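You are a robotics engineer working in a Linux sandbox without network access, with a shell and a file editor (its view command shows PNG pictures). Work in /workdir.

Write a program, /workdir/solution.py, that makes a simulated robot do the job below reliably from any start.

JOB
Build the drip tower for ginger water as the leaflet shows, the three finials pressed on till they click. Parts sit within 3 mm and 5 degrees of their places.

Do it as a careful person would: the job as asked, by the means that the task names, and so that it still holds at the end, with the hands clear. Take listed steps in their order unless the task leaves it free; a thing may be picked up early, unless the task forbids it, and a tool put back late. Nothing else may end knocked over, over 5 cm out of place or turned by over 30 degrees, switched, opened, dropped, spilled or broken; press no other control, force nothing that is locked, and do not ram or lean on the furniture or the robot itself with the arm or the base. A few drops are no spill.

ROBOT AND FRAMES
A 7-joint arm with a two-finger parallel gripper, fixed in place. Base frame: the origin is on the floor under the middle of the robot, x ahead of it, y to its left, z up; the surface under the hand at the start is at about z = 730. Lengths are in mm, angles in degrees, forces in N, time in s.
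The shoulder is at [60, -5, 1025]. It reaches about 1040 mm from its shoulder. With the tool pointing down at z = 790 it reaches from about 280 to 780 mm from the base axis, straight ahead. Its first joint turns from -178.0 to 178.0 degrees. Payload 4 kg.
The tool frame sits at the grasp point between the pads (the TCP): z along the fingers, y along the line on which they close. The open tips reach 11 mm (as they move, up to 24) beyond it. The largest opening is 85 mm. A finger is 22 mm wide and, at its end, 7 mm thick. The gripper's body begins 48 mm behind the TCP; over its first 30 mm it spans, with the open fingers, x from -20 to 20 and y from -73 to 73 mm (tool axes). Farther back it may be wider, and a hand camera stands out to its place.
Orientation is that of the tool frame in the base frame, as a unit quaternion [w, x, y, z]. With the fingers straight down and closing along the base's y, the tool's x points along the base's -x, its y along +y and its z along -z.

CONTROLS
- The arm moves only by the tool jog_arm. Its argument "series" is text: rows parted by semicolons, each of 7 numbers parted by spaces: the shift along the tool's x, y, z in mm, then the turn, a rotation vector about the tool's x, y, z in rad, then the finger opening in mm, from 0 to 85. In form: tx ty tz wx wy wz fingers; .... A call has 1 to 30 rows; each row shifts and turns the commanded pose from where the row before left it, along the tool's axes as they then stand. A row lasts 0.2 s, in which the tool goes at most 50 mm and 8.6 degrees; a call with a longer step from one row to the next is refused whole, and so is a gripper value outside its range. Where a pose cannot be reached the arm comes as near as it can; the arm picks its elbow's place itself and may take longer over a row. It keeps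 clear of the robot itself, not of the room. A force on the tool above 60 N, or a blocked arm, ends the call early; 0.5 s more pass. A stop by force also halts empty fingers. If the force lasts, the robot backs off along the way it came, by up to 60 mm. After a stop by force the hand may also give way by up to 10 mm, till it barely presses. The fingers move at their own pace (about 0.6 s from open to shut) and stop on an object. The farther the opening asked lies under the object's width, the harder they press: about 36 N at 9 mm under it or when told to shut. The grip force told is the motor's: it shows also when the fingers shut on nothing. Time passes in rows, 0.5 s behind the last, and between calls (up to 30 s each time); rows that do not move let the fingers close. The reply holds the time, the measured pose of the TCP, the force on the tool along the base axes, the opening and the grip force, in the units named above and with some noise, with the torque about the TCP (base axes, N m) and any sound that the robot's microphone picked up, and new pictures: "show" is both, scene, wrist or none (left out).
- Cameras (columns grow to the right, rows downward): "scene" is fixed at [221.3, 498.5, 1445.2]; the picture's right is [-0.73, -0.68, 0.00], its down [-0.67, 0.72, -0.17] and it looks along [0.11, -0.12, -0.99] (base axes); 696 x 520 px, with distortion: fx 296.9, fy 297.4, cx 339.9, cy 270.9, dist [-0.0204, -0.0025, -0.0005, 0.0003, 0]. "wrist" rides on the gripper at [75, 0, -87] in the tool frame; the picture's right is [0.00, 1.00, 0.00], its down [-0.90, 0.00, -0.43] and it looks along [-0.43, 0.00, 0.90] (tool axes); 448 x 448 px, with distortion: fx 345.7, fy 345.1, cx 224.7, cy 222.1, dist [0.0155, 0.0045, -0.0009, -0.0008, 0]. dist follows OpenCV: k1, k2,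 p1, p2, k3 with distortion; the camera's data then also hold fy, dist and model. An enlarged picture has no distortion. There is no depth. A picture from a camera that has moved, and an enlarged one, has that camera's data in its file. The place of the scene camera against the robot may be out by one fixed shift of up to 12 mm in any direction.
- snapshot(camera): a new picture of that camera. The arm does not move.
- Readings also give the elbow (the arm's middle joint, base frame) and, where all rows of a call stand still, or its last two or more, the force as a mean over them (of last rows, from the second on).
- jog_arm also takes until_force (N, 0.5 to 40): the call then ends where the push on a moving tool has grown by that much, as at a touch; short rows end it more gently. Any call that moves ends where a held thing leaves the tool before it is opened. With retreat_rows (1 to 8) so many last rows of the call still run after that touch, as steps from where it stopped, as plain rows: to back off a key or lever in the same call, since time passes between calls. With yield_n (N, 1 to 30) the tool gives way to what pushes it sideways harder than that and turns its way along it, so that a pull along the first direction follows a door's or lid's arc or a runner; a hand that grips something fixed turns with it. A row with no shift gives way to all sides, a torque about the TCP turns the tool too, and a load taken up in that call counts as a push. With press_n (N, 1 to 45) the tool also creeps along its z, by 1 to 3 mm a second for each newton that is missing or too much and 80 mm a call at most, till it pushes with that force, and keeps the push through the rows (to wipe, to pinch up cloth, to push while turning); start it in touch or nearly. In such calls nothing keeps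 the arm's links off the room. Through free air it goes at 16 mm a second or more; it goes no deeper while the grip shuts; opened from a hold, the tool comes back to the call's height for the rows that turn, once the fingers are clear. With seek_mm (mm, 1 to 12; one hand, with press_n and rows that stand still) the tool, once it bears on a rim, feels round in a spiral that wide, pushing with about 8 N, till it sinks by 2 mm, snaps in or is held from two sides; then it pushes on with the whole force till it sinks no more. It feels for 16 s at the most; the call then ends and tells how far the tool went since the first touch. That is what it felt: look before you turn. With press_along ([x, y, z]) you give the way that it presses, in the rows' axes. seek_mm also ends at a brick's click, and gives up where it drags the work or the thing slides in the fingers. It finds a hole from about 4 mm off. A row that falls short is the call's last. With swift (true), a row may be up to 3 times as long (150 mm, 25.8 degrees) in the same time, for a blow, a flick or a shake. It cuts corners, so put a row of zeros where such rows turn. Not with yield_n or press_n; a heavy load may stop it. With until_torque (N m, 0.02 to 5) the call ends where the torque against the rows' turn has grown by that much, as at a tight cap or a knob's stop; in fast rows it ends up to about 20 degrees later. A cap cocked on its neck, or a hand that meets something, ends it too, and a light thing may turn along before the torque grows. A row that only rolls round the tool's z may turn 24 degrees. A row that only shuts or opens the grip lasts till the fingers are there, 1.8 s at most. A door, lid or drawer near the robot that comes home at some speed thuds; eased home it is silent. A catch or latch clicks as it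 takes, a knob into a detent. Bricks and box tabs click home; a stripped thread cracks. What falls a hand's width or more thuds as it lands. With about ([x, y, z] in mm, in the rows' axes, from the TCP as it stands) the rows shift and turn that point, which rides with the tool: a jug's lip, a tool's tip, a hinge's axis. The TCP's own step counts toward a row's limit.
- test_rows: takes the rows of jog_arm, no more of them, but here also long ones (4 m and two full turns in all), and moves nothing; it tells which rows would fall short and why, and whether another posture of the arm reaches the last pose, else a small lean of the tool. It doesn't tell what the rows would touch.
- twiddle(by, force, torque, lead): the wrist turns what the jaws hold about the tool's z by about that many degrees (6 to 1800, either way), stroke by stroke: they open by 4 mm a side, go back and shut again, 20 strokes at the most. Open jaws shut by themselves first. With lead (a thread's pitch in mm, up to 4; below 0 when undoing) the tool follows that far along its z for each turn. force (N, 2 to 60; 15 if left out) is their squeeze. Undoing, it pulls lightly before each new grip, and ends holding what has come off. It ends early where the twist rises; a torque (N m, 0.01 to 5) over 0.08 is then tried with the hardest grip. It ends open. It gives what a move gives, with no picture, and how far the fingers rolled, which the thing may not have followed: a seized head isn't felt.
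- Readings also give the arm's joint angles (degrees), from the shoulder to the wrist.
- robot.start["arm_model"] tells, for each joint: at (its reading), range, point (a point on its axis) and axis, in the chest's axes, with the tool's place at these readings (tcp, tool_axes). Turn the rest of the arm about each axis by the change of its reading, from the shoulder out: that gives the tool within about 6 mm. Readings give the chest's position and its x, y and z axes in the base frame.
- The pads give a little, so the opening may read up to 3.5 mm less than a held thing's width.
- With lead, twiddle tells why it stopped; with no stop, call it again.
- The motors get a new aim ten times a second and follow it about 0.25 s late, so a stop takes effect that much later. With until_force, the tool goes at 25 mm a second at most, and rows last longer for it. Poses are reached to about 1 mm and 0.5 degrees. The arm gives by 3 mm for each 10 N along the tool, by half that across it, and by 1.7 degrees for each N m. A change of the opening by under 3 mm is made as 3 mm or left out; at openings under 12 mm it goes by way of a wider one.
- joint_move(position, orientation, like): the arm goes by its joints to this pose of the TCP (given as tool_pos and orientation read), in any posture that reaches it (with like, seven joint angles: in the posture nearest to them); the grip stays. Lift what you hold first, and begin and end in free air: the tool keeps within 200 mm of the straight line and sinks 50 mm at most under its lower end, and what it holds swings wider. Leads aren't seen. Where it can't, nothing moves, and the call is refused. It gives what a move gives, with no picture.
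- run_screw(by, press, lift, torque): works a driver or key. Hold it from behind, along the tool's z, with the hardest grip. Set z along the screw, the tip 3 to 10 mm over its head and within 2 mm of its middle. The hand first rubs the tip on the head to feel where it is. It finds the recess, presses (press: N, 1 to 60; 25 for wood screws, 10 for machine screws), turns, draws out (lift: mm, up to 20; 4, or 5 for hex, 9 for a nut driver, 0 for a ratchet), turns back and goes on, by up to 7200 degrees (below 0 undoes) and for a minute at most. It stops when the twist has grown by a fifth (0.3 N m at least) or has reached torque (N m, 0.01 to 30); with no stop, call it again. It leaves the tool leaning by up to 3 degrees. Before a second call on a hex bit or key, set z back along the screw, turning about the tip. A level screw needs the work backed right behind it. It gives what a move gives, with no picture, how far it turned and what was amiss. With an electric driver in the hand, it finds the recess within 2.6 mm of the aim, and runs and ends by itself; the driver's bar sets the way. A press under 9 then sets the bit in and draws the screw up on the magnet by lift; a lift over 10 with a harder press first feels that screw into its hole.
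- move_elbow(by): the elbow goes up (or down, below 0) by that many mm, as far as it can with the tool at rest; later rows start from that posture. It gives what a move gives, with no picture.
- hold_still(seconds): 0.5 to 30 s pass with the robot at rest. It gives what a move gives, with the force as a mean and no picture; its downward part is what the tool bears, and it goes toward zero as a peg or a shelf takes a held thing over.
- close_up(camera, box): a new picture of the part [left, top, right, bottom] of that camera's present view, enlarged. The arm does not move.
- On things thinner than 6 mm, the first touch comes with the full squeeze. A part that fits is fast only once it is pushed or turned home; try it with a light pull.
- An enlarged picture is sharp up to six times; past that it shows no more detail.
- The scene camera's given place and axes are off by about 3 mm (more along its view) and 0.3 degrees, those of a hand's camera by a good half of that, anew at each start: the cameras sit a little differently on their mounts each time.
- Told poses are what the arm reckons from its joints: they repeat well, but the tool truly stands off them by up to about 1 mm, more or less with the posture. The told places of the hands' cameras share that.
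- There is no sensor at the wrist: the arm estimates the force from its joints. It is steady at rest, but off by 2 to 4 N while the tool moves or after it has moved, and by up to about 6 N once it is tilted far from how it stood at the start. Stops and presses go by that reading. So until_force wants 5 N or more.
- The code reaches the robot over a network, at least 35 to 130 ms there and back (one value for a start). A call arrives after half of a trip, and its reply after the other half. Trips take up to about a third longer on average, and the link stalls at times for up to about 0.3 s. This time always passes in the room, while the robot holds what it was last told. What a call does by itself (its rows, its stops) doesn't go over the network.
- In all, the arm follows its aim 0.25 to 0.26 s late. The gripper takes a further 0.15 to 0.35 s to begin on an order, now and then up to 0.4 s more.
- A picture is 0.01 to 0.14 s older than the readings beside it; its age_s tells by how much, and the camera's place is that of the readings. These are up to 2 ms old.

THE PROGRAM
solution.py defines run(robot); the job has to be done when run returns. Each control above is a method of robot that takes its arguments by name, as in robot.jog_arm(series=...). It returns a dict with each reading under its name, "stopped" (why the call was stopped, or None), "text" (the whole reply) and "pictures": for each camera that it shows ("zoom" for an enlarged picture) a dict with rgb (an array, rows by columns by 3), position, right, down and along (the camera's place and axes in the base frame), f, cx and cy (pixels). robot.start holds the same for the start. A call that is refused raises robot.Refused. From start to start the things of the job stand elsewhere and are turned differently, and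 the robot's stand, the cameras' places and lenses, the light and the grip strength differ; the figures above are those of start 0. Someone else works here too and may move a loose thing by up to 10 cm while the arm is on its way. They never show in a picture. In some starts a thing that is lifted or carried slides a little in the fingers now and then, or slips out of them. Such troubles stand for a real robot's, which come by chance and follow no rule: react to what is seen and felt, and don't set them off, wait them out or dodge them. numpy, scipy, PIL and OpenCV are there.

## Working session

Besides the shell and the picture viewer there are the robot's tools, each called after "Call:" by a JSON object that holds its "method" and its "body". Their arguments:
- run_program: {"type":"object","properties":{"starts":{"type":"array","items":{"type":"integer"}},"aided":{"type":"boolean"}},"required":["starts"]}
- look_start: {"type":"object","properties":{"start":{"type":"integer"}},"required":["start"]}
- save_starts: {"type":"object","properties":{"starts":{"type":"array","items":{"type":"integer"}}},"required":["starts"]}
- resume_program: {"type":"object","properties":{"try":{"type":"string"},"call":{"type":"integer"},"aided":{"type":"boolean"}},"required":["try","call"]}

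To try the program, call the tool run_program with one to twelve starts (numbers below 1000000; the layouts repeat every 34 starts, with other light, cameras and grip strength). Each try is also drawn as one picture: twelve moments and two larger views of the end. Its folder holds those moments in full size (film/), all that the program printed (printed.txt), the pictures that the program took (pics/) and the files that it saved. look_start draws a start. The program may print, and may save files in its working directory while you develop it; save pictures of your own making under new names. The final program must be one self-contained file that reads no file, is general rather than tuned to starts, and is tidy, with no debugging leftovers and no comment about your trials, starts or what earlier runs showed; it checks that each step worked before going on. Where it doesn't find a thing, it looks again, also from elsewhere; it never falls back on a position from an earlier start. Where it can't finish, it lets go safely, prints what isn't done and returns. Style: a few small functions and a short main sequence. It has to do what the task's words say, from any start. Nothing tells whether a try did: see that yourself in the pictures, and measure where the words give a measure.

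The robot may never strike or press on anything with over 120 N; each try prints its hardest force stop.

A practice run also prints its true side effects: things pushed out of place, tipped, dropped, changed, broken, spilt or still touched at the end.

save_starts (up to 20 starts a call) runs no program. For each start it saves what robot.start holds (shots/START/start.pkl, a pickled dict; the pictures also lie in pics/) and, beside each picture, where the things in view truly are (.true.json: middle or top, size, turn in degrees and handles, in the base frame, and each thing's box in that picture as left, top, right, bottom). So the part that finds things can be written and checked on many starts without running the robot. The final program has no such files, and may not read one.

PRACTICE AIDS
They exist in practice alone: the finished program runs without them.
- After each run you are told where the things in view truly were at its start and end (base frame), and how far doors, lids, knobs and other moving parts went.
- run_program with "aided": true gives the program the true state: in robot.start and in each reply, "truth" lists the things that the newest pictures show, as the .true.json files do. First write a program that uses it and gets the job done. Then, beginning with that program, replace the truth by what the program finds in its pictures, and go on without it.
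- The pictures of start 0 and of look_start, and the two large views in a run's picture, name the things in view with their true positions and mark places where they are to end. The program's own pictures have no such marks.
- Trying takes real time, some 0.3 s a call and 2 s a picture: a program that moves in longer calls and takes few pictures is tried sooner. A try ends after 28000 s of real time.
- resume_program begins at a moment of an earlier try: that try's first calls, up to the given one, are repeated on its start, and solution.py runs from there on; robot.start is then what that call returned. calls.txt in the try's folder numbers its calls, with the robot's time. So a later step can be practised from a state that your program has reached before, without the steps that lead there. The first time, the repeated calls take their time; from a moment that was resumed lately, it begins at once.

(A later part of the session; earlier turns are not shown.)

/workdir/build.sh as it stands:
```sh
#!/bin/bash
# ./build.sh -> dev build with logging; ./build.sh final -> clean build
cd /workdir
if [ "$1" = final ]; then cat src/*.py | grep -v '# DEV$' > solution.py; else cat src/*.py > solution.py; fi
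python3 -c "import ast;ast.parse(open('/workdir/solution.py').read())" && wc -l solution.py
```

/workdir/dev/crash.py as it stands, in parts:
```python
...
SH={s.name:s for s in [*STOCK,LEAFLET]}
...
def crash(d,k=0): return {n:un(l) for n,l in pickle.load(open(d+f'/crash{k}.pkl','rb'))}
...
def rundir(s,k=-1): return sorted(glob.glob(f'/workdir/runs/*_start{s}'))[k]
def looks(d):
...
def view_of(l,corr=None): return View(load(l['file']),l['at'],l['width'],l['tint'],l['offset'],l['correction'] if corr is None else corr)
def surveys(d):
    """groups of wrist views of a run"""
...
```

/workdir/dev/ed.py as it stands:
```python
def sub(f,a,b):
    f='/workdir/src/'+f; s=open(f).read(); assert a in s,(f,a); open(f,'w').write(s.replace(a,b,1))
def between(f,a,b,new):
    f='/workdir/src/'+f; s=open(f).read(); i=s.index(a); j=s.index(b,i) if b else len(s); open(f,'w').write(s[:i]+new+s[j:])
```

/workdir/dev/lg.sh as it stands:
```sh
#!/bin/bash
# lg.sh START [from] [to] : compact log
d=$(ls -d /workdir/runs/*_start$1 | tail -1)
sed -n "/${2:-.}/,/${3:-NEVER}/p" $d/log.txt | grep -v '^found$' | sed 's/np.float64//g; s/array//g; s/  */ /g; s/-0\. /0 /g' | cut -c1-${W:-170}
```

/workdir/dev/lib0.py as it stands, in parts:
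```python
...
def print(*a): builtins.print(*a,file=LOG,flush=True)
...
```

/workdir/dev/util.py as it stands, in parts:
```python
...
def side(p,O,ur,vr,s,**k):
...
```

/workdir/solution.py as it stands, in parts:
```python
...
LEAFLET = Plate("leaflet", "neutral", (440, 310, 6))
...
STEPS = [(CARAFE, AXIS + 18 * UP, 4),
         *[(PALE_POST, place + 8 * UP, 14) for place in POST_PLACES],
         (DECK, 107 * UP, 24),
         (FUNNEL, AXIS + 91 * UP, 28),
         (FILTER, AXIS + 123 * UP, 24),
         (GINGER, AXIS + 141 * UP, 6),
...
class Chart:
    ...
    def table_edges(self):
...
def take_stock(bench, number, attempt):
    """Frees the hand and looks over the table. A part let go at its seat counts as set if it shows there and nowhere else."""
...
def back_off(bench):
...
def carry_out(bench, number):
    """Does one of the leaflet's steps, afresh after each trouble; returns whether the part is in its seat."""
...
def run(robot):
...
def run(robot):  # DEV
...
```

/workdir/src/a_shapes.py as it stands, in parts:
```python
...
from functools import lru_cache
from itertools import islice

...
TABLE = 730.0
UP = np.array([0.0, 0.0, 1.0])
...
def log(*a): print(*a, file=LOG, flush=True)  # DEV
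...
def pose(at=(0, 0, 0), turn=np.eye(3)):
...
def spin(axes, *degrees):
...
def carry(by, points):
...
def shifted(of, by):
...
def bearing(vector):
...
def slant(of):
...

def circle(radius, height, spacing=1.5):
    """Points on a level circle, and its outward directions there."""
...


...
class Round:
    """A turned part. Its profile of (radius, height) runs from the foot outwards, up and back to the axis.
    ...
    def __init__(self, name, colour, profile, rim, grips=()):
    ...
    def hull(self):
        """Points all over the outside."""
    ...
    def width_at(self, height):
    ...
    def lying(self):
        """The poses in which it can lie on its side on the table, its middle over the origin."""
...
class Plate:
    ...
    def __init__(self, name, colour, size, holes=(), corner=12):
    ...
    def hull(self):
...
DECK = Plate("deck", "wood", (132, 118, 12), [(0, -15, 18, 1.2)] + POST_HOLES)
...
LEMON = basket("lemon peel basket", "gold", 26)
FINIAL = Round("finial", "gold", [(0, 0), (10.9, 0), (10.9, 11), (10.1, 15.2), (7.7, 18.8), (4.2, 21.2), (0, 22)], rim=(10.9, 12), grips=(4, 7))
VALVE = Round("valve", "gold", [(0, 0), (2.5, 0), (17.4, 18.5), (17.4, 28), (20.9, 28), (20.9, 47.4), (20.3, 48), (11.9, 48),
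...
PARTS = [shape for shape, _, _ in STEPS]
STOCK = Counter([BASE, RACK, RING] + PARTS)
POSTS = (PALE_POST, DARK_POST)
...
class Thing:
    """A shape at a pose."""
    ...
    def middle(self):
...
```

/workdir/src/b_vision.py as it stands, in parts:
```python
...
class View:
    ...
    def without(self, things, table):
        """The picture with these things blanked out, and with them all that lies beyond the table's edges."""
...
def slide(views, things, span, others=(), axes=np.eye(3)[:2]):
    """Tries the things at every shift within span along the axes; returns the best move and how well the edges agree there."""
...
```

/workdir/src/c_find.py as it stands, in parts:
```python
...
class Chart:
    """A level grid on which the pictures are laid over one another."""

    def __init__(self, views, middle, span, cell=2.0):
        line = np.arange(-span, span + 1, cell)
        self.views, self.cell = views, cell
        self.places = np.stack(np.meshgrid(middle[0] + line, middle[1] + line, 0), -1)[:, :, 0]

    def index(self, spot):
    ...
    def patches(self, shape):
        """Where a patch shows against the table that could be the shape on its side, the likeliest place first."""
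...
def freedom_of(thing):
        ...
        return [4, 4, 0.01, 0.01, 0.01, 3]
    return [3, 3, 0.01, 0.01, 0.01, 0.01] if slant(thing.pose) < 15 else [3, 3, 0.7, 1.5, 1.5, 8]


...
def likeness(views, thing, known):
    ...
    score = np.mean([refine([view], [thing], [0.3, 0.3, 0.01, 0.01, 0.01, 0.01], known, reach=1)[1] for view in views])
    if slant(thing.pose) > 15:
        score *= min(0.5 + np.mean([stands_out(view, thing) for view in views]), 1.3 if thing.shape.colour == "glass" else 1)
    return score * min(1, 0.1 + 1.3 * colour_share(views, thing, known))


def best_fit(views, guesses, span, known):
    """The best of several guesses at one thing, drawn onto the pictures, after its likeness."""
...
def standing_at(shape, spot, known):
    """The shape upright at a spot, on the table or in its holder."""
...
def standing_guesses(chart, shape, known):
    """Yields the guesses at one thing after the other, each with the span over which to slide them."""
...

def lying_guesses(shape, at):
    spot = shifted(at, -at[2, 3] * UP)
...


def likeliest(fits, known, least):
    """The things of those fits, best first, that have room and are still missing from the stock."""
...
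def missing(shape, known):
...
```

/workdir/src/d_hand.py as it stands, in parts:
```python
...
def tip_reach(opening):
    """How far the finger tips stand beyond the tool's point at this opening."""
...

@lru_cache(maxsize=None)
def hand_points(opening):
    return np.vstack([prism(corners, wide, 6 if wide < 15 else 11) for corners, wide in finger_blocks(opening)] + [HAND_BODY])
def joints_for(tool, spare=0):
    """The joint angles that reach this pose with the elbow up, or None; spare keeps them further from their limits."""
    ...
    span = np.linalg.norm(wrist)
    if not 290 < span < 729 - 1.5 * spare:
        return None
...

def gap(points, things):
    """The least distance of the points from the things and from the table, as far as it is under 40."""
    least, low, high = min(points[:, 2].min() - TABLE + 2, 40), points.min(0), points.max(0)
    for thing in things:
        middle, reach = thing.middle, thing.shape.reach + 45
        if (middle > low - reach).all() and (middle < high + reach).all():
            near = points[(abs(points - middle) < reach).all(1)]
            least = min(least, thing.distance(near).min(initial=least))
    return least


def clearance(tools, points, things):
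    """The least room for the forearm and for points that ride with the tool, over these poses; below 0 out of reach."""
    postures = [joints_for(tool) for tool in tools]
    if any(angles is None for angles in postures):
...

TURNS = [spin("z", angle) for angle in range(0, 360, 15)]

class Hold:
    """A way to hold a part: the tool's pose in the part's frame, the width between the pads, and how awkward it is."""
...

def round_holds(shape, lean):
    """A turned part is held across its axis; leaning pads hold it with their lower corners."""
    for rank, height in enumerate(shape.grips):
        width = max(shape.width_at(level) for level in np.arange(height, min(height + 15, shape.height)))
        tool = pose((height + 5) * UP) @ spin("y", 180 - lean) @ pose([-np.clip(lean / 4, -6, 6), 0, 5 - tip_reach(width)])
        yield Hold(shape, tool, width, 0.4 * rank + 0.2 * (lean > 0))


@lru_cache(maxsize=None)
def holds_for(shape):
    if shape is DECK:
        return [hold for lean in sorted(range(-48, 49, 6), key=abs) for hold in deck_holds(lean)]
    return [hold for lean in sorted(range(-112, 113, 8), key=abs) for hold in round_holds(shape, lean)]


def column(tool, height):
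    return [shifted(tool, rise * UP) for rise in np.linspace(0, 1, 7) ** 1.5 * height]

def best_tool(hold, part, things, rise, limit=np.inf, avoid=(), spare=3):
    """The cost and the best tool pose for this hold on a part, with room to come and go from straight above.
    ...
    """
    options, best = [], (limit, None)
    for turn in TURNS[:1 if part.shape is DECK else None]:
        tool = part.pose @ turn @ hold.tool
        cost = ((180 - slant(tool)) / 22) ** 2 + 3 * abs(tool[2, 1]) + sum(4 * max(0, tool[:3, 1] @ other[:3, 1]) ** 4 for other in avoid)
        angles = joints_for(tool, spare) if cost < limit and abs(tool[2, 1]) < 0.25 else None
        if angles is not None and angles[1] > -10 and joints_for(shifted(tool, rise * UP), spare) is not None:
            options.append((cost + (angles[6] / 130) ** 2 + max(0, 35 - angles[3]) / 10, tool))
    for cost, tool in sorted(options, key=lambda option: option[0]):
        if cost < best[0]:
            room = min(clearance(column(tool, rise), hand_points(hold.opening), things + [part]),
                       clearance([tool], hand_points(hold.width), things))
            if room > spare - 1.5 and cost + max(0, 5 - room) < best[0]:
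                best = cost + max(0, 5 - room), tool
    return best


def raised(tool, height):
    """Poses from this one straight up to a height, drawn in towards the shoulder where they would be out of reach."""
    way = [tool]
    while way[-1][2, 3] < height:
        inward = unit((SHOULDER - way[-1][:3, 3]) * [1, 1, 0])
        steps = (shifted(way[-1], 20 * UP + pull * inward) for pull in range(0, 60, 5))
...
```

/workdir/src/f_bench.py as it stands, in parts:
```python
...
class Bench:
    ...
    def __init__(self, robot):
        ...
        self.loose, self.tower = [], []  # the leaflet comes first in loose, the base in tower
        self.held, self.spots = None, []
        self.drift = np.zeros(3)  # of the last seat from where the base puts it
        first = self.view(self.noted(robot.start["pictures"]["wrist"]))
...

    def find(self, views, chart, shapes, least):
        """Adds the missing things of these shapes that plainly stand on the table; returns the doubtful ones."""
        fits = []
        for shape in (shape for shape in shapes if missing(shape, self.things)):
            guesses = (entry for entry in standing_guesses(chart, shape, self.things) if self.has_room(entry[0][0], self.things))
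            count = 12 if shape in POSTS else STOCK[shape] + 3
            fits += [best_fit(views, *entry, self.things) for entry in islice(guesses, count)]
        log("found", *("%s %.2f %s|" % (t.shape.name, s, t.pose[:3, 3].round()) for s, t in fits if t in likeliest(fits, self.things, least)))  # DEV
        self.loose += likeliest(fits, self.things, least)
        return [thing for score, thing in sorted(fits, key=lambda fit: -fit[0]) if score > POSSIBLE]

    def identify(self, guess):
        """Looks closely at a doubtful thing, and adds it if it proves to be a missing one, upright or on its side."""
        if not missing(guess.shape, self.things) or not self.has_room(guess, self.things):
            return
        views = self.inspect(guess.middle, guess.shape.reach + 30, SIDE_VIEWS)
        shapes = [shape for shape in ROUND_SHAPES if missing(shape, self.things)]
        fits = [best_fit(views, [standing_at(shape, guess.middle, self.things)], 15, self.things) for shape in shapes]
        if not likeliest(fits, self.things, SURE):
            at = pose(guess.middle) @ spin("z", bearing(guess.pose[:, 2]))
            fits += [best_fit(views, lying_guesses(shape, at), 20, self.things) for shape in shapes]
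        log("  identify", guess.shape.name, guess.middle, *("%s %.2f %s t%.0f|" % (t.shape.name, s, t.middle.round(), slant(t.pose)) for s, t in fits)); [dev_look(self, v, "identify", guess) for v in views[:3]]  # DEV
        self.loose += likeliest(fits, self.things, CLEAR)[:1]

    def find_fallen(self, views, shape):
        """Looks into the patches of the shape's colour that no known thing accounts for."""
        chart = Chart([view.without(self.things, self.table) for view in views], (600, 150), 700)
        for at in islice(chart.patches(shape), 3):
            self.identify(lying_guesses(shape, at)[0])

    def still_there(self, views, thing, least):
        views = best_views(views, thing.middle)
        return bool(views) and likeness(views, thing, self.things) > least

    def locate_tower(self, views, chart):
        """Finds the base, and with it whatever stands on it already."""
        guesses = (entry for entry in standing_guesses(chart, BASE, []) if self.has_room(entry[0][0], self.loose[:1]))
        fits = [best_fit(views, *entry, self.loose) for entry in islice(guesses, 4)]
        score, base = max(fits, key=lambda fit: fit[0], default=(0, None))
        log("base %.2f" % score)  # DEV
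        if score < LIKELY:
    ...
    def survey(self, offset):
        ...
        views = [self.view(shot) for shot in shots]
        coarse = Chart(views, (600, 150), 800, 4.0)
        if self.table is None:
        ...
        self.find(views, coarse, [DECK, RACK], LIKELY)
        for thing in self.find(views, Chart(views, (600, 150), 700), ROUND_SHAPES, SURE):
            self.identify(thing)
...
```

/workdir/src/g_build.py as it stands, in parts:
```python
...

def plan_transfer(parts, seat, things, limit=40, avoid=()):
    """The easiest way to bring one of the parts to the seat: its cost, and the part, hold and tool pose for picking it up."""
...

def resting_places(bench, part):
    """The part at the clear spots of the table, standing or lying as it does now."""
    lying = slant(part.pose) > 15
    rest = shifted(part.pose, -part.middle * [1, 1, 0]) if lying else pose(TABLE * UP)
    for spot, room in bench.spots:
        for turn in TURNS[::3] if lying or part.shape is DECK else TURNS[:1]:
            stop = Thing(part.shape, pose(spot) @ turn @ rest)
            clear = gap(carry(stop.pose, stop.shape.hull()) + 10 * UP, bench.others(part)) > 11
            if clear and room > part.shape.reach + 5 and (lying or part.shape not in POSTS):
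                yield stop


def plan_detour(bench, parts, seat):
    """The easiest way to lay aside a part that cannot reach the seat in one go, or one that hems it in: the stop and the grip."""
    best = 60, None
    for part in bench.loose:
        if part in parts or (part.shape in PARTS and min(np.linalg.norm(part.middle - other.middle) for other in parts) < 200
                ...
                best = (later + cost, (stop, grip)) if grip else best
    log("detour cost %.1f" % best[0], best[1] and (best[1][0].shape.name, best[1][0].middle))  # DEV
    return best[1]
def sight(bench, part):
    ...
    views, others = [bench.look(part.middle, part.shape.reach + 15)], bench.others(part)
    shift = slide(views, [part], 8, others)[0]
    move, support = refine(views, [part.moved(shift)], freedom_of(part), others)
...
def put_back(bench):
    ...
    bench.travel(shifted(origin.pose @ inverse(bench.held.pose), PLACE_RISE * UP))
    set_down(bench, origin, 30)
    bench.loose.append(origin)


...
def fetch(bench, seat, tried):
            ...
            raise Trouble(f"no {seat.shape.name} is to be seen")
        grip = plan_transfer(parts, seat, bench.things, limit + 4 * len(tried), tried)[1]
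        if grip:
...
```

```bash
cd /workdir/dev
python3 - <<'E'
from ed import *
between('a_shapes.py','FINIAL = Round','VALVE = ','''FINIAL = Round("finial", "gold", [(0, 12), (5.3, 12), (5.3, 1.1), (6.4, 0), (9.8, 0), (10.6, 0.8), (10.6, 16.2), (4, 21), (0, 22)],
               rim=(10.6, 16), grips=(4, 7))
''')
sub('a_shapes.py','''def circle(radius''','''def on_its_side(of):
    return 15 < slant(of) < 165


def circle(radius''')
# chart
sub('c_find.py','''    def __init__(self, views, middle, span, cell=2.0):
        line = np.arange(-span, span + 1, cell)
        self.views, self.cell = views, cell
        self.places = np.stack(np.meshgrid(middle[0] + line, middle[1] + line, 0), -1)[:, :, 0]
''','''    def __init__(self, views, ahead=1100, cell=2.0):
        self.views, self.cell = views, cell
        self.places = np.stack(np.meshgrid(np.arange(-150, ahead, cell), np.arange(-950, 950, cell), 0), -1)[:, :, 0]
''')
sub('c_find.py','''[3, 3, 0.01, 0.01, 0.01, 0.01] if slant(thing.pose) < 15 else [3, 3, 0.7, 1.5, 1.5, 8]''','''[3, 3, 0.7, 1.5, 1.5, 8] if on_its_side(thing.pose) else [3, 3, 0.01, 0.01, 0.01, 0.01]''')
between('c_find.py','def lying_guesses','def likeliest','''def fallen_guesses(shape, at):
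    """Two lists of guesses at a shape: on its side, turned every way, and on its head."""
    spot = shifted(at, -at[2, 3] * UP)
    return ([Thing(shape, spot @ spin("z", yaw) @ rest) for rest in shape.lying() for yaw in range(0, 360, 15)],
            [Thing(shape, spot @ pose((TABLE + shape.height) * UP) @ spin("x", 180))])


''')
sub('d_hand.py','''    if not 290 < span < 729 - 1.5 * spare:''','''    if not 290 < span < 729 - 1.5 * spare or np.hypot(*wrist[:2]) < 90 or abs(bearing(wrist)) > 120:''')
between('d_hand.py','def round_holds','@lru_cache(maxsize=None)\ndef holds_for','''def round_holds(shape, lean):
    """A turned part is held across its axis; leaning pads hold it with their lower corners.

    To be turned over it is held with the middle of the tips, no deeper than keeps them off the table when it is on its side.
    """
    sine, cosine = abs(np.sin(np.radians(lean))), abs(np.cos(np.radians(lean)))
    pinches = [(np.clip(lean / 4, -6, 6), 5, 0)] * (abs(lean) < 120)
    if sine > 0.55:
        pinches.append((0, min(5, (shape.radius - 1.2 - 11 * cosine) / sine), 1))
    for rank, height in enumerate(shape.grips):
        width = max(shape.width_at(level) for level in np.arange(height, min(height + 15, shape.height)))
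        for aside, deep, cost in (pinch for pinch in pinches if pinch[1] > 0.3):
            tool = pose((height + 5) * UP) @ spin("y", 180 - lean) @ pose([-aside, 0, deep - tip_reach(width)])
            yield Hold(shape, tool, width, cost + 0.4 * rank + 0.2 * (lean > 0))


''')
sub('d_hand.py','range(-112, 113, 8)','range(-144, 145, 8)')
sub('f_bench.py','''        self.held, self.spots = None, []
''','''        self.held, self.spots, self.duds = None, [], []  # spots are clear of things; duds looked like things and were none
''')
between('f_bench.py','    def find(self','    def still_there','''    def find(self, views, chart, shapes, least):
        """Adds the missing things of these shapes that plainly stand on the table; returns the doubtful ones.

        A finial is always doubtful: from afar it looks the same on its head, and much like the lid's knob.
        """
        fits = []
        for shape in (shape for shape in shapes if missing(shape, self.things)):
            guesses = (entry for entry in standing_guesses(chart, shape, self.things) if self.has_room(entry[0][0], self.things))
            count = 12 if shape in POSTS else STOCK[shape] + 3
            fits += [best_fit(views, *entry, self.things) for entry in islice(guesses, count)]
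        log("found", *("%s %.2f %s|" % (t.shape.name, s, t.pose[:3, 3].round()) for s, t in fits if t in likeliest(fits, self.things, least)))  # DEV
        self.loose += likeliest([fit for fit in fits if fit[1].shape is not FINIAL], self.things, least)
        return [thing for score, thing in sorted(fits, key=lambda fit: -fit[0]) if score > POSSIBLE]

    def is_new(self, guess):
        return self.has_room(guess, self.things) and all(np.linalg.norm((guess.middle - dud)[:2]) > 12 for dud in self.duds)

    def identify(self, guess):
        """Looks closely at a doubtful thing, and adds it if it proves to be a missing one, upright or fallen."""
        if not missing(guess.shape, self.things) or not self.is_new(guess):
            return
        views = self.inspect(guess.middle, guess.shape.reach + 30, SIDE_VIEWS)
        shapes = [shape for shape in ROUND_SHAPES if missing(shape, self.things)]
        fits = [best_fit(views, [standing_at(shape, guess.middle, self.things)], 15, self.things) for shape in shapes]
        if not likeliest(fits, self.things, SURE):
            at = pose(guess.middle) @ spin("z", bearing(guess.pose[:, 2]))
            fits += [best_fit(views, guesses, 20, self.things) for shape in shapes for guesses in fallen_guesses(shape, at)]
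        log("  identify", guess.shape.name, guess.middle, *("%s %.2f %s t%.0f|" % (t.shape.name, s, t.middle.round(), slant(t.pose)) for s, t in sorted(fits, key=lambda f: -f[0])[:4])); [dev_look(self, v, "identify", guess) for v in views[:3]]  # DEV
        found = likeliest([fit for fit in fits if fit[1].shape.colour != "glass" or fit[0] > CLEAR], self.things, LIKELY)
        self.loose += found[:1]
        if not found and len(views) > 1 and not likeliest(fits, self.things, POSSIBLE):
            self.duds.append(guess.middle)

    def find_fallen(self, views, shape):
        """Looks into the patches of the shape's colour that no known thing accounts for."""
        chart = Chart([view.without(self.things, self.table) for view in views])
        for guess in islice(filter(self.is_new, (fallen_guesses(shape, at)[0][0] for at in chart.patches(shape))), 3):
            self.identify(guess)

''')
sub('f_bench.py','Chart(views, (600, 150), 800, 4.0)','Chart(views, 1400, 4.0)')
sub('f_bench.py','Chart(views, (600, 150), 700), ROUND','Chart(views), ROUND')
between('g_build.py','def resting_places','def plan_detour','''def resting_places(bench, part):
    """The part at the clear spots of the table, resting as it does now or a quarter turn nearer to upright."""
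    shape, tilt = part.shape, slant(part.pose)
    rests = [shifted(part.pose, -part.middle * [1, 1, 0])] * int(tilt > 15)
    if tilt > 165:
        rests += shape.lying()
    elif shape not in POSTS and (tilt < 15 or shape.width_at(1) > 20):
        rests.append(pose(TABLE * UP))
    for (spot, room), rest in product(bench.spots, rests):
        for turn in TURNS[::3] if on_its_side(rest) or shape is DECK else TURNS[:1]:
            stop = Thing(shape, pose(spot) @ turn @ rest)
            if room > shape.reach + 5 and gap(carry(stop.pose, shape.hull()) + 10 * UP, bench.others(part)) > 11:
                yield stop


''')
sub('a_shapes.py','from itertools import islice','from itertools import islice, product')
sub('g_build.py','''    set_down(bench, origin, 30)
    bench.loose.append(origin)
''','''    set_down(bench, origin, 30)
''')
sub('g_build.py','''shift = slide(views, [part], 8, others)[0]''','''shift = slide(views, [part], 14 if on_its_side(part.pose) else 8, others)[0]''')
E
cd ..; ./build.sh; cd dev; cat data.py | head -20; cat t22.py | head -30; cat t19.py
```

```text
1515 solution.py
import sys,pickle,glob,time
sys.path.insert(0,'/workdir/dev')
for f in sorted(glob.glob('/workdir/src/*.py')): exec(compile(open(f).read(),f,'exec'))
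from PIL import Image
from util import hcat
def toolpose(t,q): return pose(t,Rotation.from_quat([*q[1:],q[0]]).as_matrix())
def dataset(s,corr=np.eye(4),run='011'):
    I=pickle.load(open(f'/workdir/runs/{run}_start{s}/idx.pkl','rb'));T=pickle.load(open(f'/workdir/runs/{run}_start{s}/truth.pkl','rb'))
    tint=table_tint([i[1] for i in I if i[0]=='survey'])
    V=[]; off=np.median([p["position"]-carry(toolpose(t,q),CAMERA) for _,p,t,q,w in I],0)
    for tag,p,t,q,w in I:
        v=View(p,toolpose(t,q),w,tint,off,corr); v.tag=tag; v.tool=toolpose(t,q); V.append(v)
    return V,T
def draw(v,things,k=1,others=(),crop=None,size=None):
    im=cv2.resize((v.rgb*(0.5+0.5*v.free[...,None])).clip(0,255).astype('u1'),None,fx=k,fy=k,interpolation=cv2.INTER_CUBIC)
    for t in things:
        P,_=outline(v,[t],others)
        for x,y in (v.project(P)+.5)*k-.5: 
            if 0<=x<im.shape[1]-1 and 0<=y<im.shape[0]-1: im[int(y+.5),int(x+.5)]=(255,0,0) if t.shape.colour not in('magenta','wood') else (0,255,0)
    im=Image.fromarray(im)
from crash import *
L=[l for l in looks(rundir(8)) if l['tag']=='identify' and np.linalg.norm(l['extra'].middle[:2]-(652,118))<20][:3]
V=[view_of(l) for l in L]; known=L[0]['tower']+L[0]['loose']; g=L[0]['extra']
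at = pose(g.middle) @ spin("z", bearing(g.pose[:, 2]))
sc,th=best_fit(V,lying_guesses(TANK,at),20,known); print(sc,th.middle,th.pose[:3,2].round(2).tolist())
for v in V: print('edges %.2f colour %.2f'%(refine([v],[th],[0.3,0.3,.01,.01,.01,.01],known,reach=1)[1],colour_share([v],th,known)))
ims=[]
from PIL import ImageDraw
for v in V:
    S=540; im=Image.fromarray((255*(v.rgb/255)**0.8).clip(0,255).astype('u1')).resize((S,S),Image.LANCZOS); D=ImageDraw.Draw(im); k=S/v.rgb.shape[1]
    for x,y in (v.project(outline(v,[th])[0])[::2]+.5)*k-.5: D.point([x,y],fill=(255,0,0))
    ims.append(im)
hcat(ims,'../v/a.png',1640)
from crash import *
LOG=sys.stdout
import data; data.LOG=sys.stdout
for a in sys.argv[1:]:
    s,k=map(int,a.split(':'))
    C=crash(rundir(s),k); f=C['fetch']; B=f['bench']; seat=f['seat']
    b=Bench.__new__(Bench); b.tower,b.loose=B['tower'],B['loose']; parts=[t for t in b.loose if t.shape is seat.shape]
    b.spots=B.get('spots') or Chart(surveys(rundir(s))[0](),(600,150),800,4.0).clear_spots()
    print(s,[(x[:2].tolist(),round(r)) for x,r in b.spots])
    t=time.time(); c,g=plan_transfer(parts,seat,b.things); print('direct %.1f'%c,g and (180-slant(g[2]),180-slant(g[1].tool)),'%.1fs'%(time.time()-t))
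    t=time.time(); d=plan_detour(b,parts,seat); print(d and (180-slant(d[1][2]),180-slant(d[1][1].tool)),'%.1fs'%(time.time()-t))
```

```bash
cd /workdir/dev; python3 - <<'E'
from ed import *
sub('f_bench.py','''        if not missing(guess.shape, self.things) or not self.is_new(guess):''','''        if not missing(guess.shape, self.things) or not self.has_room(guess, self.things):''')
sub('f_bench.py','''        if not found and len(views) > 1 and not likeliest(fits, self.things, POSSIBLE):''','''        if not likeliest(fits, self.things, POSSIBLE):''')
E
cat > t30.py <<'E'
from crash import *
for d in sys.argv[1:]:
    L=[l for l in looks('/workdir/runs/'+d) if l['tag']=='identify' and l['extra'].shape is FINIAL]
    done=[]
    for t in sorted({l['time'] for l in L}):
        G=[l for l in L if l['time']==t]; g=G[0]['extra']
        if any(np.linalg.norm(g.middle-x)<3 for x in done): continue
        done.append(g.middle); V=[view_of(l) for l in G]; known=G[0]['tower']+G[0]['loose']
        at = pose(g.middle) @ spin("z", bearing(g.pose[:, 2]))
        F=[best_fit(V,[standing_at(FINIAL,g.middle,known)],15,known)]+[best_fit(V,x,20,known) for x in fallen_guesses(FINIAL,at)]
        if max(f[0] for f in F)>0.15: print(d,'%.0f'%t,len(V),g.middle[:2],*('%.2f %s t%.0f|'%(s,x.middle[:2].round(),slant(x.pose)) for s,x in F),flush=True)
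E
timeout 560 python3 t30.py 028_start4 028_start7 028_start10 028_start6 028_start11 027_start8
```

```text
028_start4 110 3 [676.8 201.3] 0.74 [676. 201.] t0| 0.31 [673. 201.] t89| 0.35 [675. 201.] t180|
028_start4 833 3 [ 720.3 -104.7] 0.59 [ 721. -107.] t0| 0.33 [ 719. -107.] t89| 0.63 [ 719. -108.] t180|
028_start4 1131 3 [ 710.1 -102.7] 0.60 [ 710. -106.] t0| 0.33 [ 708. -107.] t89| 0.63 [ 709. -107.] t180|
028_start4 1152 3 [ 710. -106.] 0.60 [ 711. -107.] t0| 0.34 [ 709. -106.] t89| 0.64 [ 709. -107.] t180|
028_start4 1447 3 [ 712.1 -110.7] 0.59 [ 712. -113.] t0| 0.32 [ 710. -113.] t89| 0.64 [ 710. -113.] t180|
028_start4 1786 3 [ 717.3 -105.8] 0.59 [ 718. -109.] t0| 0.33 [ 716. -110.] t90| 0.64 [ 716. -109.] t180|
028_start4 2054 3 [ 720.4 -108.5] 0.60 [ 720. -111.] t0| 0.33 [ 718. -112.] t89| 0.64 [ 719. -111.] t180|
028_start4 2904 2 [390. 372.] 0.15 [392. 372.] t0| 0.18 [396. 369.] t87| 0.13 [390. 371.] t180|
028_start4 2919 2 [438. 328.] 0.15 [437. 327.] t0| 0.17 [442. 324.] t87| 0.13 [436. 325.] t180|
028_start4 3230 2 [486. -60.] 0.18 [474. -55.] t0| 0.10 [472. -57.] t90| 0.11 [473. -55.] t180|
028_start4 3534 2 [444. -20.] 0.17 [435.  -6.] t0| 0.09 [426. -13.] t91| 0.10 [429. -12.] t180|
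028_start7 918 3 [590.2 120.2] 0.50 [590. 120.] t0| 0.22 [591. 121.] t89| 0.30 [589. 119.] t180|
028_start10 170 3 [ 625.  -413.4] 0.79 [ 625. -415.] t0| 0.30 [ 625. -414.] t89| 0.41 [ 623. -414.] t180|
028_start10 402 2 [ 364.3 -192.4] 0.78 [ 363. -193.] t0| 0.31 [ 364. -192.] t89| 0.43 [ 363. -193.] t180|
```

```bash
cd /workdir/dev; cat > t31.py <<'E'
from crash import *
import data; data.LOG=sys.stdout
for a in sys.argv[1:]:
  s,k=map(int,a.split(':'))
  C=crash(rundir(s),k); B=C['carry_out']['bench']; n=C['carry_out']['number']
  b=Bench.__new__(Bench); b.tower=B['tower']; b.spots=B['spots']; seat=seat_for(b,n)
  for at in ([720,-107],[420,-60],[860,100]):
    part=Thing(FINIAL,pose([*at,752])@spin('x',180)); b.loose=[t for t in B['loose'] if t.shape is not FINIAL]+[part]
    t=time.time(); c,g=plan_transfer([part],seat,b.things,14); print('direct %.1f'%c,'%.1fs'%(time.time()-t))
    t=time.time(); d=plan_detour(b,[part],seat); print(d and (slant(d[0].pose),180-slant(d[1][2]),180-slant(d[1][1].tool),d[1][1].tool[:3,3],d[1][1].cost),'%.1fs'%(time.time()-t))
    if d:
      b.loose[-1]=d[0]; c,g=plan_transfer([d[0]],seat,b.things,25); print('then %.1f'%c,g and (180-slant(g[2]),180-slant(g[1].tool),g[1].tool[:3,3],g[1].cost))
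E
timeout 560 python3 t31.py 4:0
```

```text
direct 14.0 2.9s
detour cost 25.8 ('finial', array([640. ,  10. , 740.6]))
(np.float64(89.99999999999999), np.float64(44.0), np.float64(135.99999999999997), array([15.1,  0. , -6.6]), 1.0) 185.1s
then 13.5 (np.float64(49.99999999999997), np.float64(39.99999999999997), array([14.4,  0. , 29.1]), 1.4)
direct 14.0 2.9s
detour cost 25.8 ('finial', array([640. ,  10. , 740.6]))
```

```bash
cd /workdir/dev; python3 - <<'E'
from ed import *
sub('d_hand.py','''TURNS = [spin("z", angle) for angle in range(0, 360, 15)]''','''TURNS = np.array([spin("z", angle) for angle in range(0, 360, 15)])''')
between('d_hand.py','    options, best = [], (limit, None)','    for cost, tool in sorted(options','''    options, best = [], (limit, None)
    tools = part.pose @ TURNS[:1 if part.shape is DECK else None] @ hold.tool
    tilts, skews = np.degrees(np.arccos(np.clip(-tools[:, 2, 2], -1, 1))), abs(tools[:, 2, 1])
    costs = (tilts / 22) ** 2 + 3 * skews + sum(4 * np.maximum(0, tools[:, :3, 1] @ other[:3, 1]) ** 4 for other in avoid)
    for index in np.flatnonzero((costs < limit) & (skews < 0.25) & (tilts < 100)):
        angles = joints_for(tools[index], spare)
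        if angles is not None and angles[1] > -10 and joints_for(shifted(tools[index], rise * UP), spare) is not None:
            options.append((costs[index] + (angles[6] / 130) ** 2 + max(0, 35 - angles[3]) / 10, tools[index]))
''')
sub('c_find.py','''    if slant(thing.pose) > 15:
        score *=''','''    if thing.shape is FINIAL and slant(thing.pose) > 165:
        score *= 1.25  # its outline is the same either way up, so the edges of its hole must decide
    if slant(thing.pose) > 15:
        score *=''')
sub('f_bench.py','''        if not likeliest(fits, self.things, SURE):
            at = pose(guess.middle) @ spin("z", bearing(guess.pose[:, 2]))
            fits += [best_fit(views, guesses, 20, self.things) for shape in shapes for guesses in fallen_guesses(shape, at)]
''','''        sure = [thing.shape for thing in likeliest(fits, self.things, SURE)]
        at = pose(guess.middle) @ spin("z", bearing(guess.pose[:, 2]))
        for shape in (shape for shape in shapes if not sure or shape is sure[0] is FINIAL):
            fits += [best_fit(views, guesses, 20, self.things) for guesses in fallen_guesses(shape, at)]
''')
E
sed -i 's/for at in (.*):/for at in ([720,-107],):/' t31.py; timeout 500 python3 -m cProfile -s cumtime t31.py 4:0 | head -34 | cut -c1-150; python3 t11.py 4 3229 3231 400
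```

```text
direct 14.0 3.4s
detour cost 25.8 ('finial', array([640. ,  10. , 740.6]))
(np.float64(89.99999999999999), np.float64(44.0), np.float64(135.99999999999997), array([15.1,  0. , -6.6]), 1.0) 219.2s
then 13.5 (np.float64(49.99999999999997), np.float64(39.99999999999997), array([14.4,  0. , 29.1]), 1.4)
         97458591 function calls (97440967 primitive calls) in 227.150 seconds

   Ordered by: cumulative time

   ncalls  tottime  percall  cumtime  percall filename:lineno(function)
    551/1    0.005    0.000  227.151  227.151 {built-in method builtins.exec}
        1    0.000    0.000  227.151  227.151 t31.py:1(<module>)
      107    0.101    0.001  226.350    2.115 g_build.py:12(plan_transfer)
    24396    1.181    0.000  226.109    0.009 d_hand.py:139(best_tool)
        1    0.001    0.001  219.244  219.244 g_build.py:41(plan_detour)
    67594    0.919    0.000  215.813    0.003 d_hand.py:77(clearance)
    67648   26.749    0.000  143.639    0.002 d_hand.py:66(gap)
  1267535    1.488    0.000   77.514    0.000 a_shapes.py:278(distance)
  5714825   73.522    0.000   73.522    0.000 {method 'reduce' of 'numpy.ufunc' objects}
  2699111    1.136    0.000   41.173    0.000 {method 'all' of 'numpy.ndarray' objects}
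  2699111    0.725    0.000   40.037    0.000 _methods.py:66(_all)
   991284   16.386    0.000   38.834    0.000 a_shapes.py:102(distance)
   810475    0.433    0.000   35.430    0.000 {built-in method builtins.min}
   773276    1.134    0.000   34.996    0.000 d_hand.py:83(<genexpr>)
   276251    8.583    0.000   20.647    0.000 a_shapes.py:177(distance)
   429098   13.892    0.000   20.383    0.000 d_hand.py:43(joints_for)
  4747498   18.643    0.000   19.484    0.000 a_shapes.py:42(carry)
   168985    2.758    0.000   16.967    0.000 d_hand.py:58(tool_for)
   345238    0.174    0.000   16.141    0.000 {method 'max' of 'numpy.ndarray' objects}
   345239    0.102    0.000   15.967    0.000 _methods.py:41(_amax)
  1696716    5.898    0.000   15.365    0.000 _linalg.py:2623(norm)
  1402831    0.626    0.000   11.821    0.000 {method 'min' of 'numpy.ndarray' objects}
  1402832    0.406    0.000   11.195    0.000 _methods.py:45(_amin)
  2755563    3.512    0.000    9.493    0.000 a_shapes.py:32(pose)
  3040526    1.107    0.000    9.165    0.000 a_shapes.py:271(middle)
```

View /workdir/v/a.png

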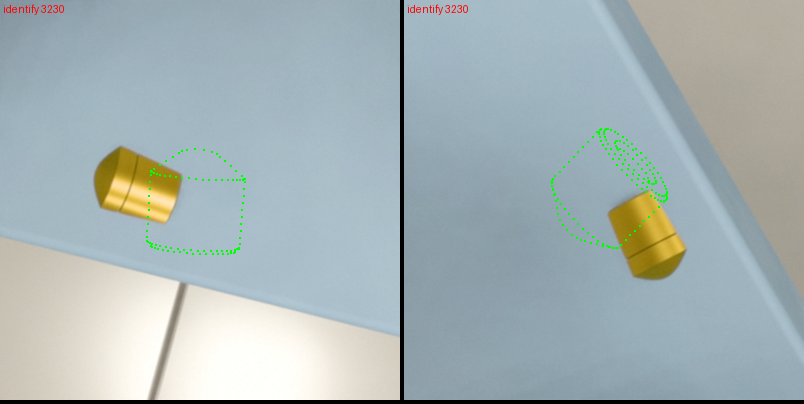

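```bash
cd /workdir/dev; python3 - <<'E'
from ed import *
between('d_hand.py','    for cost, tool in sorted(options','def raised','''    for cost, tool in sorted(options, key=lambda option: option[0]):
        room = clearance([tool], hand_points(hold.width), things) if cost < best[0] else -50
        if room > spare - 1.5:
            room = min(room, clearance(column(tool, rise), hand_points(hold.opening), things + [part]))
        if room > spare - 1.5 and cost + max(0, 5 - room) < best[0]:
            best = cost + max(0, 5 - room), tool
    return best


def usable_holds(part, things, rise):
    return [hold for hold in holds_for(part.shape) if best_tool(hold, part, things, rise, 40)[1] is not None]


''')
between('d_hand.py','def gap(','def clearance','''def gap(points, things):
    """The least distance of the points from the things and from the table, as far as it is under 40."""
    rows = np.ascontiguousarray(points.T)
    low, high = rows.min(1), rows.max(1)
    least = min(low[2] - TABLE + 2, 40)
    for thing in things:
        middle, reach = thing.middle, thing.shape.reach + max(least, 0) + 5
        if (middle > low - reach).all() and (middle < high + reach).all():
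            near = points[((rows - middle[:, None]) ** 2).sum(0) < reach ** 2]
            least = min(least, thing.distance(near).min(initial=least))
    return least


''')
between('g_build.py','def plan_transfer','def resting_places','''def plan_transfer(parts, seat, things, holds, limit=40, avoid=()):
    """The easiest way to bring one of the parts to the seat: its cost, and the part, hold and tool pose for picking it up."""
    best, around = (limit, None), [thing for thing in things if thing not in parts]
    for hold in holds:
        spent = hold.cost + best_tool(hold, at_release(seat), around, PLACE_RISE, best[0] - hold.cost)[0]
        for part in parts:
            cost, tool = best_tool(hold, part, [thing for thing in things if thing is not part], PICK_RISE, best[0] - spent, avoid)
            if tool is not None:
                best = spent + cost, (part, hold, tool)
    log("plan cost %.1f" % best[0]) if avoid != () else 0  # DEV
    return best


''')
between('g_build.py','    best = 60, None\n','    log("detour','''    best, onward = (60, None), usable_holds(at_release(seat), bench.tower, PLACE_RISE)
    for part in bench.loose:
        if part in parts or (part.shape in PARTS and min(np.linalg.norm(part.middle - other.middle) for other in parts) < 200
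                             and plan_transfer(parts, seat, bench.others(part), onward)[1]):
            first = usable_holds(part, bench.others(part), PICK_RISE)
            for stop in resting_places(bench, part):
                later = plan_transfer([stop] if part in parts else parts, seat, bench.others(part) + [stop], onward, best[0])[0]
                cost, grip = plan_transfer([part], stop, bench.things, first, best[0] - later)
                best = (later + cost, (stop, grip)) if grip else best
''')
sub('g_build.py','plan_transfer(parts, seat, bench.things, limit + 4','plan_transfer(parts, seat, bench.things, holds_for(seat.shape), limit + 4')
E
sed -i 's/b.things,14/b.things,holds_for(FINIAL),14/; s/b.things,25/b.things,holds_for(FINIAL),25/; s/for at in (.*):/for at in ([720,-107],[420,-60],[860,100]):/' t31.py; timeout 500 python3 t31.py 4:0 | sed 's/np.float64//g'| cut -c1-150
```

```text
direct 14.0 1.3s
detour cost 25.8 ('finial', array([640. ,  10. , 740.6]))
((89.99999999999999), (44.0), (135.99999999999997), array([15.1,  0. , -6.6]), 1.0) 61.1s
then 13.5 ((49.99999999999997), (39.99999999999997), array([14.4,  0. , 29.1]), 1.4)
direct 14.0 1.2s
detour cost 25.8 ('finial', array([640. ,  10. , 740.6]))
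((89.99999999999999), (44.0), (135.99999999999997), array([15.1,  0. , -6.6]), 1.0) 61.6s
then 13.5 ((49.99999999999997), (39.99999999999997), array([14.4,  0. , 29.1]), 1.4)
direct 14.0 1.2s
detour cost 25.6 ('finial', array([640. ,  10. , 740.6]))
((89.99999999999999), (43.99999999999997), (136.0), array([-15.1,   0. ,  -6.6]), 1.2) 63.7s
then 13.5 ((49.99999999999997), (39.99999999999997), array([14.4,  0. , 29.1]), 1.4)
```

```bash
cd /workdir/dev; cat > mkres.py <<'E'
# mkres.py RUNDIR CRASH [last step] [extra code file]: appends a resume harness to solution.py
from crash import *
import subprocess
d='/workdir/runs/'+sys.argv[1]; C=crash(d,int(sys.argv[2])); B=C['carry_out']['bench']; n=C['carry_out']['number']; l=looks(d)[-1]
last=int(sys.argv[3]) if len(sys.argv)>3 else 20
table=Chart(surveys(d)[0](),1400,4.0).table_edges()
T=lambda ts:[(t.shape.name,t.pose.tolist()) for t in ts]
subprocess.run(['/workdir/build.sh'])
open('/workdir/solution.py','a').write(f'''
def run0(robot):
    robot.start["pictures"] = robot.snapshot(camera="wrist")["pictures"]
    bench = Bench(robot); SH = {{s.name: s for s in [*STOCK, LEAFLET]}}
    bench.tower, bench.loose = ([Thing(SH[n], np.array(p)) for n, p in ts] for ts in ({T(B['tower'])}, {T(B['loose'])}))
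    bench.correction, bench.tint, bench.table = np.array({l['correction'].tolist()}), np.array({l['tint'].tolist()}), np.array({table.tolist()})
    bench.offsets = [np.array({l['offset'].tolist()})] * 500
    bench.arm.opening = round(robot.start["width"])
    back_off(bench); take_stock(bench, {n}, 1)
    for number in range({n}, {last}):
        log("==", STEPS[number][0].name, bench.arm.reply["time"])
        if not carry_out(bench, number): print("failed", number); break
    back_off(bench)
ATTEMPTS = 3
''')
print(n)
E
python3 mkres.py 028_start4 0 16; grep -n " 74[0-4]\.[0-9] s" ../runs/028_start4/calls.txt
```

```text
1525 solution.py
15
497:497 740.8 s jog_arm
498:498 742.0 s jog_arm
499:499 744.8 s jog_arm
```

Call:
{"method": "resume_program", "body": {"try": "028_start4", "call": 498}}

```text
start 4: the program ran to its end; ended at 962 s after 130 calls; force stops 0; side effects: none; picture: runs/029_start4/film.png
truly, at the start (base frame, mm): tower base middle [457.0, 91.0, 741.0], turned -55.0 degrees; pale post middle [244.0, 333.0, 811.0], turned -47.0 degrees; dark post middle [290.0, 376.0, 814.0], turned -47.0 degrees; pale post middle [279.0, 297.0, 811.0], turned -47.0 degrees; dark post middle [324.0, 339.0, 814.0], turned -47.0 degrees; pale post middle [313.0, 260.0, 811.0], turned -47.0 degrees; dark post middle [358.0, 303.0, 814.0], turned -47.0 degrees; tower deck middle [140.0, 473.0, 736.0], turned 52.0 degrees; tower deck middle [562.0, 305.0, 736.0], turned -14.0 degrees; ginger basket middle [541.0, -35.0, 747.0], turned -34.0 degrees; cumin basket middle [940.0, -7.0, 743.0], turned -95.0 degrees; lemon peel basket middle [801.0, -72.0, 743.0], turned 163.0 degrees; carafe middle [826.0, 59.0, 761.0], turned -82.0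 degrees; drip funnel middle [262.0, 174.0, 758.0], turned 34.0 degrees; filter disc middle [643.0, -102.0, 738.0], turned 160.0 degrees; drip valve middle [429.0, 599.0, 754.0], turned 65.0 degrees
truly, at the end (base frame, mm): tower base middle [457.0, 91.0, 741.0], turned -55.0 degrees; pale post middle [494.0, 117.0, 799.0], turned -116.0 degrees; dark post middle [495.0, 118.0, 921.0], turned -116.0 degrees; pale post middle [391.0, 107.0, 799.0], turned -116.0 degrees; dark post middle [391.0, 107.0, 921.0], turned -116.0 degrees; dark post middle [451.0, 23.0, 921.0], turned -86.0 degrees; tower deck middle [457.0, 91.0, 843.0], turned -55.0 degrees; tower deck middle [458.0, 91.0, 977.0], turned -55.0 degrees; ginger basket middle [445.0, 83.0, 888.0], turned -29.0 degrees; cumin basket middle [446.0, 83.0, 912.0], turned -105.0 degrees; lemon peel basket middle [446.0, 83.0, 932.0], turned 168.0 degrees; carafe middle [445.0, 82.0, 779.0], turned -102.0 degrees; drip funnel middle [445.0, 83.0, 849.0], turned 10.0 degrees; drip valve middle [429.0, 599.0, 754.0], turned 65.0 degrees; water tank middle [733.0, 12.0, 758.0], turned -145.0 degrees; tank lid middle [745.0, 161.0, 744.0], turned 171.0 degrees
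```

```bash
cd /workdir/dev; cat ../runs/029_start4/printed.txt; W=200 ./lg.sh 4
```

```text
found finial 0.52 [ 818. -160. 730.]|
 identify finial [ 817.7 -159.9 741. ] finial 0.73 [ 817. -161. 741.] t0| finial 0.47 [ 816. -160. 741.] t180| finial 0.27 [ 815. -159. 741.] t90| tank 0.19 [ 819. -162. 767.] t0|
 identify finial [ 721.4 -105.3 741. ] finial 0.80 [ 719. -108. 741.] t180| finial 0.60 [ 721. -107. 741.] t0| finial 0.33 [ 719. -107. 740.] t89| tank 0.18 [ 723. -108. 767.] t0|
 identify tank [759.3 517.8 767. ] tank 0.15 [750. 533. 767.] t0| tank 0.12 [752. 527. 758.] t92| tank 0.07 [764. 523. 767.] t180|
 identify tank [736. 8. 758.9] tank 0.47 [733. 14. 758.] t91| tank 0.21 [732. 5. 767.] t180| tank 0.18 [737. 10. 767.] t0|
== finial 899.1
plan cost 1.5
pick finial [ 817.3 -160.7 741. ] tilt 16 lean 16 [ 1.3 0. 31.2]
 sight 0.84 [-0.2 -0.3 0 ] t0.0
 sight 0.83 [ 0.1 -0.3 0 ] t0.0
 sight 0.89 [ 0.1 0.1 0 ] t0.0
 width 20.9 22 [-0.9 -0.3 0.2]
 hold #2 0.97 0.97 0.94 0.94 [-0.1 0.1 0.1] [0 0. -0.] foot [-0.1 0.1 0.1] w 20.9
 hold #2 0.88 0.88 0.87 0.87 [-0.1 0.2 -0.1] [0 0. -0.] foot [-0.1 0.2 -0.1] w 20.9
 seat 0.54 [ 1. -0.2 0. ] drift [ 1. -0.2 0. ]
 lag [-0.1 -0.4 0.1]
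 in [ 0.1 -0.1 1.5] [-1.7, -1.0, 3.2] 
 lag [0 -0.1 -0.4]
 in [0.8 0.1 1.5] [0.6, 0.3, 2.1] 
 HEARD snap 955.7
 pressed 0 [ 2.3 1. -0.2] 10.3 [-2.7, -1.2, 23.2] True
 placed 0.83 [ 0.3 -0.1 0.4] t0.3 c0.98
```

```bash
cd /workdir/dev; python3 mkres.py 028_start4 0 18
```

```text
1525 solution.py
15
```

Call:
{"method": "resume_program", "body": {"try": "028_start4", "call": 498}}

```text
start 4: the program ran to its end; ended at 1010 s after 174 calls; force stops 0; side effects: none; picture: runs/030_start4/film.png
truly, at the start (base frame, mm): tower base middle [457.0, 91.0, 741.0], turned -55.0 degrees; pale post middle [244.0, 333.0, 811.0], turned -47.0 degrees; dark post middle [290.0, 376.0, 814.0], turned -47.0 degrees; pale post middle [279.0, 297.0, 811.0], turned -47.0 degrees; dark post middle [324.0, 339.0, 814.0], turned -47.0 degrees; pale post middle [313.0, 260.0, 811.0], turned -47.0 degrees; dark post middle [358.0, 303.0, 814.0], turned -47.0 degrees; tower deck middle [140.0, 473.0, 736.0], turned 52.0 degrees; tower deck middle [562.0, 305.0, 736.0], turned -14.0 degrees; ginger basket middle [541.0, -35.0, 747.0], turned -34.0 degrees; cumin basket middle [940.0, -7.0, 743.0], turned -95.0 degrees; lemon peel basket middle [801.0, -72.0, 743.0], turned 163.0 degrees; carafe middle [826.0, 59.0, 761.0], turned -82.0 degrees; drip funnel middle [262.0, 174.0, 758.0], turned 34.0 degrees; filter disc middle [643.0, -102.0, 738.0], turned 160.0 degrees; drip valve middle [429.0, 599.0, 754.0], turned 65.0 degrees
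truly, at the end (base frame, mm): tower base middle [457.0, 91.0, 741.0], turned -55.0 degrees; pale post middle [494.0, 117.0, 799.0], turned -116.0 degrees; dark post middle [495.0, 118.0, 921.0], turned -116.0 degrees; pale post middle [391.0, 107.0, 799.0], turned -116.0 degrees; dark post middle [392.0, 107.0, 921.0], turned -115.0 degrees; tower deck middle [457.0, 91.0, 843.0], turned -55.0 degrees; tower deck middle [458.0, 91.0, 977.0], turned -54.0 degrees; ginger basket middle [445.0, 83.0, 888.0], turned -29.0 degrees; cumin basket middle [446.0, 83.0, 912.0], turned -105.0 degrees; lemon peel basket middle [446.0, 82.0, 932.0], turned 168.0 degrees; carafe middle [445.0, 82.0, 779.0], turned -102.0 degrees; drip funnel middle [445.0, 83.0, 849.0], turned 10.0 degrees; drip valve middle [445.0, 82.0, 979.0], turned 10.0 degrees; water tank middle [733.0, 12.0, 758.0], turned -145.0 degrees; tank lid middle [745.0, 161.0, 744.0], turned 171.0 degrees; finial middle [452.0, 23.0, 994.0], turned -36.0 degrees
```

```bash
cd /workdir/dev; cat ../runs/030_start4/printed.txt; W=200 ./lg.sh 4 "HEARD"
```

```text
 HEARD thud 745.1
found finial 0.55 [705. -33. 730.]|
 identify finial [704.6 -32.5 741. ] finial 0.72 [705. -33. 741.] t0| finial 0.50 [704. -33. 741.] t180| finial 0.32 [705. -32. 740.] t89| tank 0.21 [706. -34. 767.] t0|
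 identify tank [736. 8. 758.9] tank 0.50 [733. 14. 758.] t91| tank 0.17 [733. 3. 767.] t180| tank 0.15 [736. 8. 767.] t0|
== finial 852.0
plan cost 0.5
pick finial [705.1 -33.1 741. ] tilt 0 lean 0 [0 0. 30.8]
 sight 0.82 [ 0. -0.3 0 ] t0.0
 sight 0.68 [0 -0.5 0 ] t0.0
 sight 0.56 [-0.3 0. 0 ] t0.0
 width 20.9 22 [-0.2 0 0.9]
 hold #2 0.92 0.92 0.90 0.90 [0.1 0.1 0.2] [0 0 0.] foot [0.1 0.1 0.2] w 20.9
 hold #2 0.87 0.87 0.82 0.82 [ 0.2 0.3 0 ] [ 0. 0. -0.] foot [ 0.2 0.3 0 ] w 20.9
 seat 0.55 [ 1.2 -0.5 0 ] drift [ 1.2 -0.5 0 ]
 lag [-0.4 0.3 -0.3]
 in [ 0.6 -0.2 1.6] [0.3, 1.8, 1.6] 
 lag [ 0.2 0.2 -0.2]
 in [1. 0.1 1.4] [-0.9, 1.1, 4.4] 
 HEARD snap 904.6
 pressed 0 [ 1.2 0.5 -0.2] 7.4 [-1.1, 0.2, 16.6] True
 placed 0.80 [0.5 0.1 0.3] t0.3 c0.98
== finial 908.0
plan cost 1.5
pick finial [ 817.6 -161.1 741. ] tilt 16 lean 16 [ 1.3 0. 31.2]
 sight 0.83 [-0.4 -0.2 0 ] t0.0
 sight 0.84 [0 0. -0.] t0.0
 sight 0.88 [ 0.2 0.2 0 ] t0.0
 width 20.9 22 [-1. 0.6 0.4]
 hold #2 0.97 0.97 0.90 0.81 [-0.3 0.4 0 ] [0 0. -0.] foot [-0.3 0.4 0 ] w 20.9
 hold #2 0.91 0.91 0.89 0.89 [ 0. -0.1 0 ] [0 0. -0.] foot [ 0. -0.1 0 ] w 20.9
 seat 0.56 [-0.6 0.3 0 ] drift [ 0.6 -0.2 0 ]
 lag [ 0.1 0.6 -0.4]
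 in [0.5 0.2 1.6] [-0.9, -0.9, 2.8] 
 lag [-0.3 -0.1 -0.4]
 in [ 0.5 -0.2 1.4] [-0.1, 0.5, 1.9] 
 HEARD snap 961.5
 pressed 0 [ 2.2 0.1 -0.1] 10.5 [-1.0, 0.1, 23.2] True
 placed 0.82 [ 0.7 0.1 -0.3] t0.2 c0.98
== valve 965.0
plan cost 0.7
pick valve [427.1 600.7 754. ] tilt 8 lean 8 [ 0.4 0. 59.2]
 sight 0.58 [ 0.2 -1.2 0. ] t0.0
 sight 0.59 [-0.1 -0.1 0. ] t0.0
 sight 0.56 [ 0.1 -0.2 0. ] t0.0
 width 41.0 42 [-0.3 -0.3 0.5]
 hold #0 0.66 0.66 [ 0.2 0.3 -1.4] [ 0.3 -0.4 0. ] foot [ 0.1 0.2 -1.4] w 41.0
 hold #0 0.59 0.59 [ 0.3 -0.1 -0.3] [0 0.1 0 ] foot [ 0.4 -0.1 -0.3] w 41.0
 seat 0.53 [0.7 0.1 0. ] drift [ 1.3 -0.1 0. ]
 lag [ 0.2 0. -0.3]
 in [ 0.6 -0.5 1.8] [0.5, -0.8, 1.6] 
 placed 0.58 [-0.9 -0.7 1.2] t0.9 c0.86
```

```bash
cd /workdir/dev; python3 mkres.py 028_start4 0 17
```

```text
1525 solution.py
15
```

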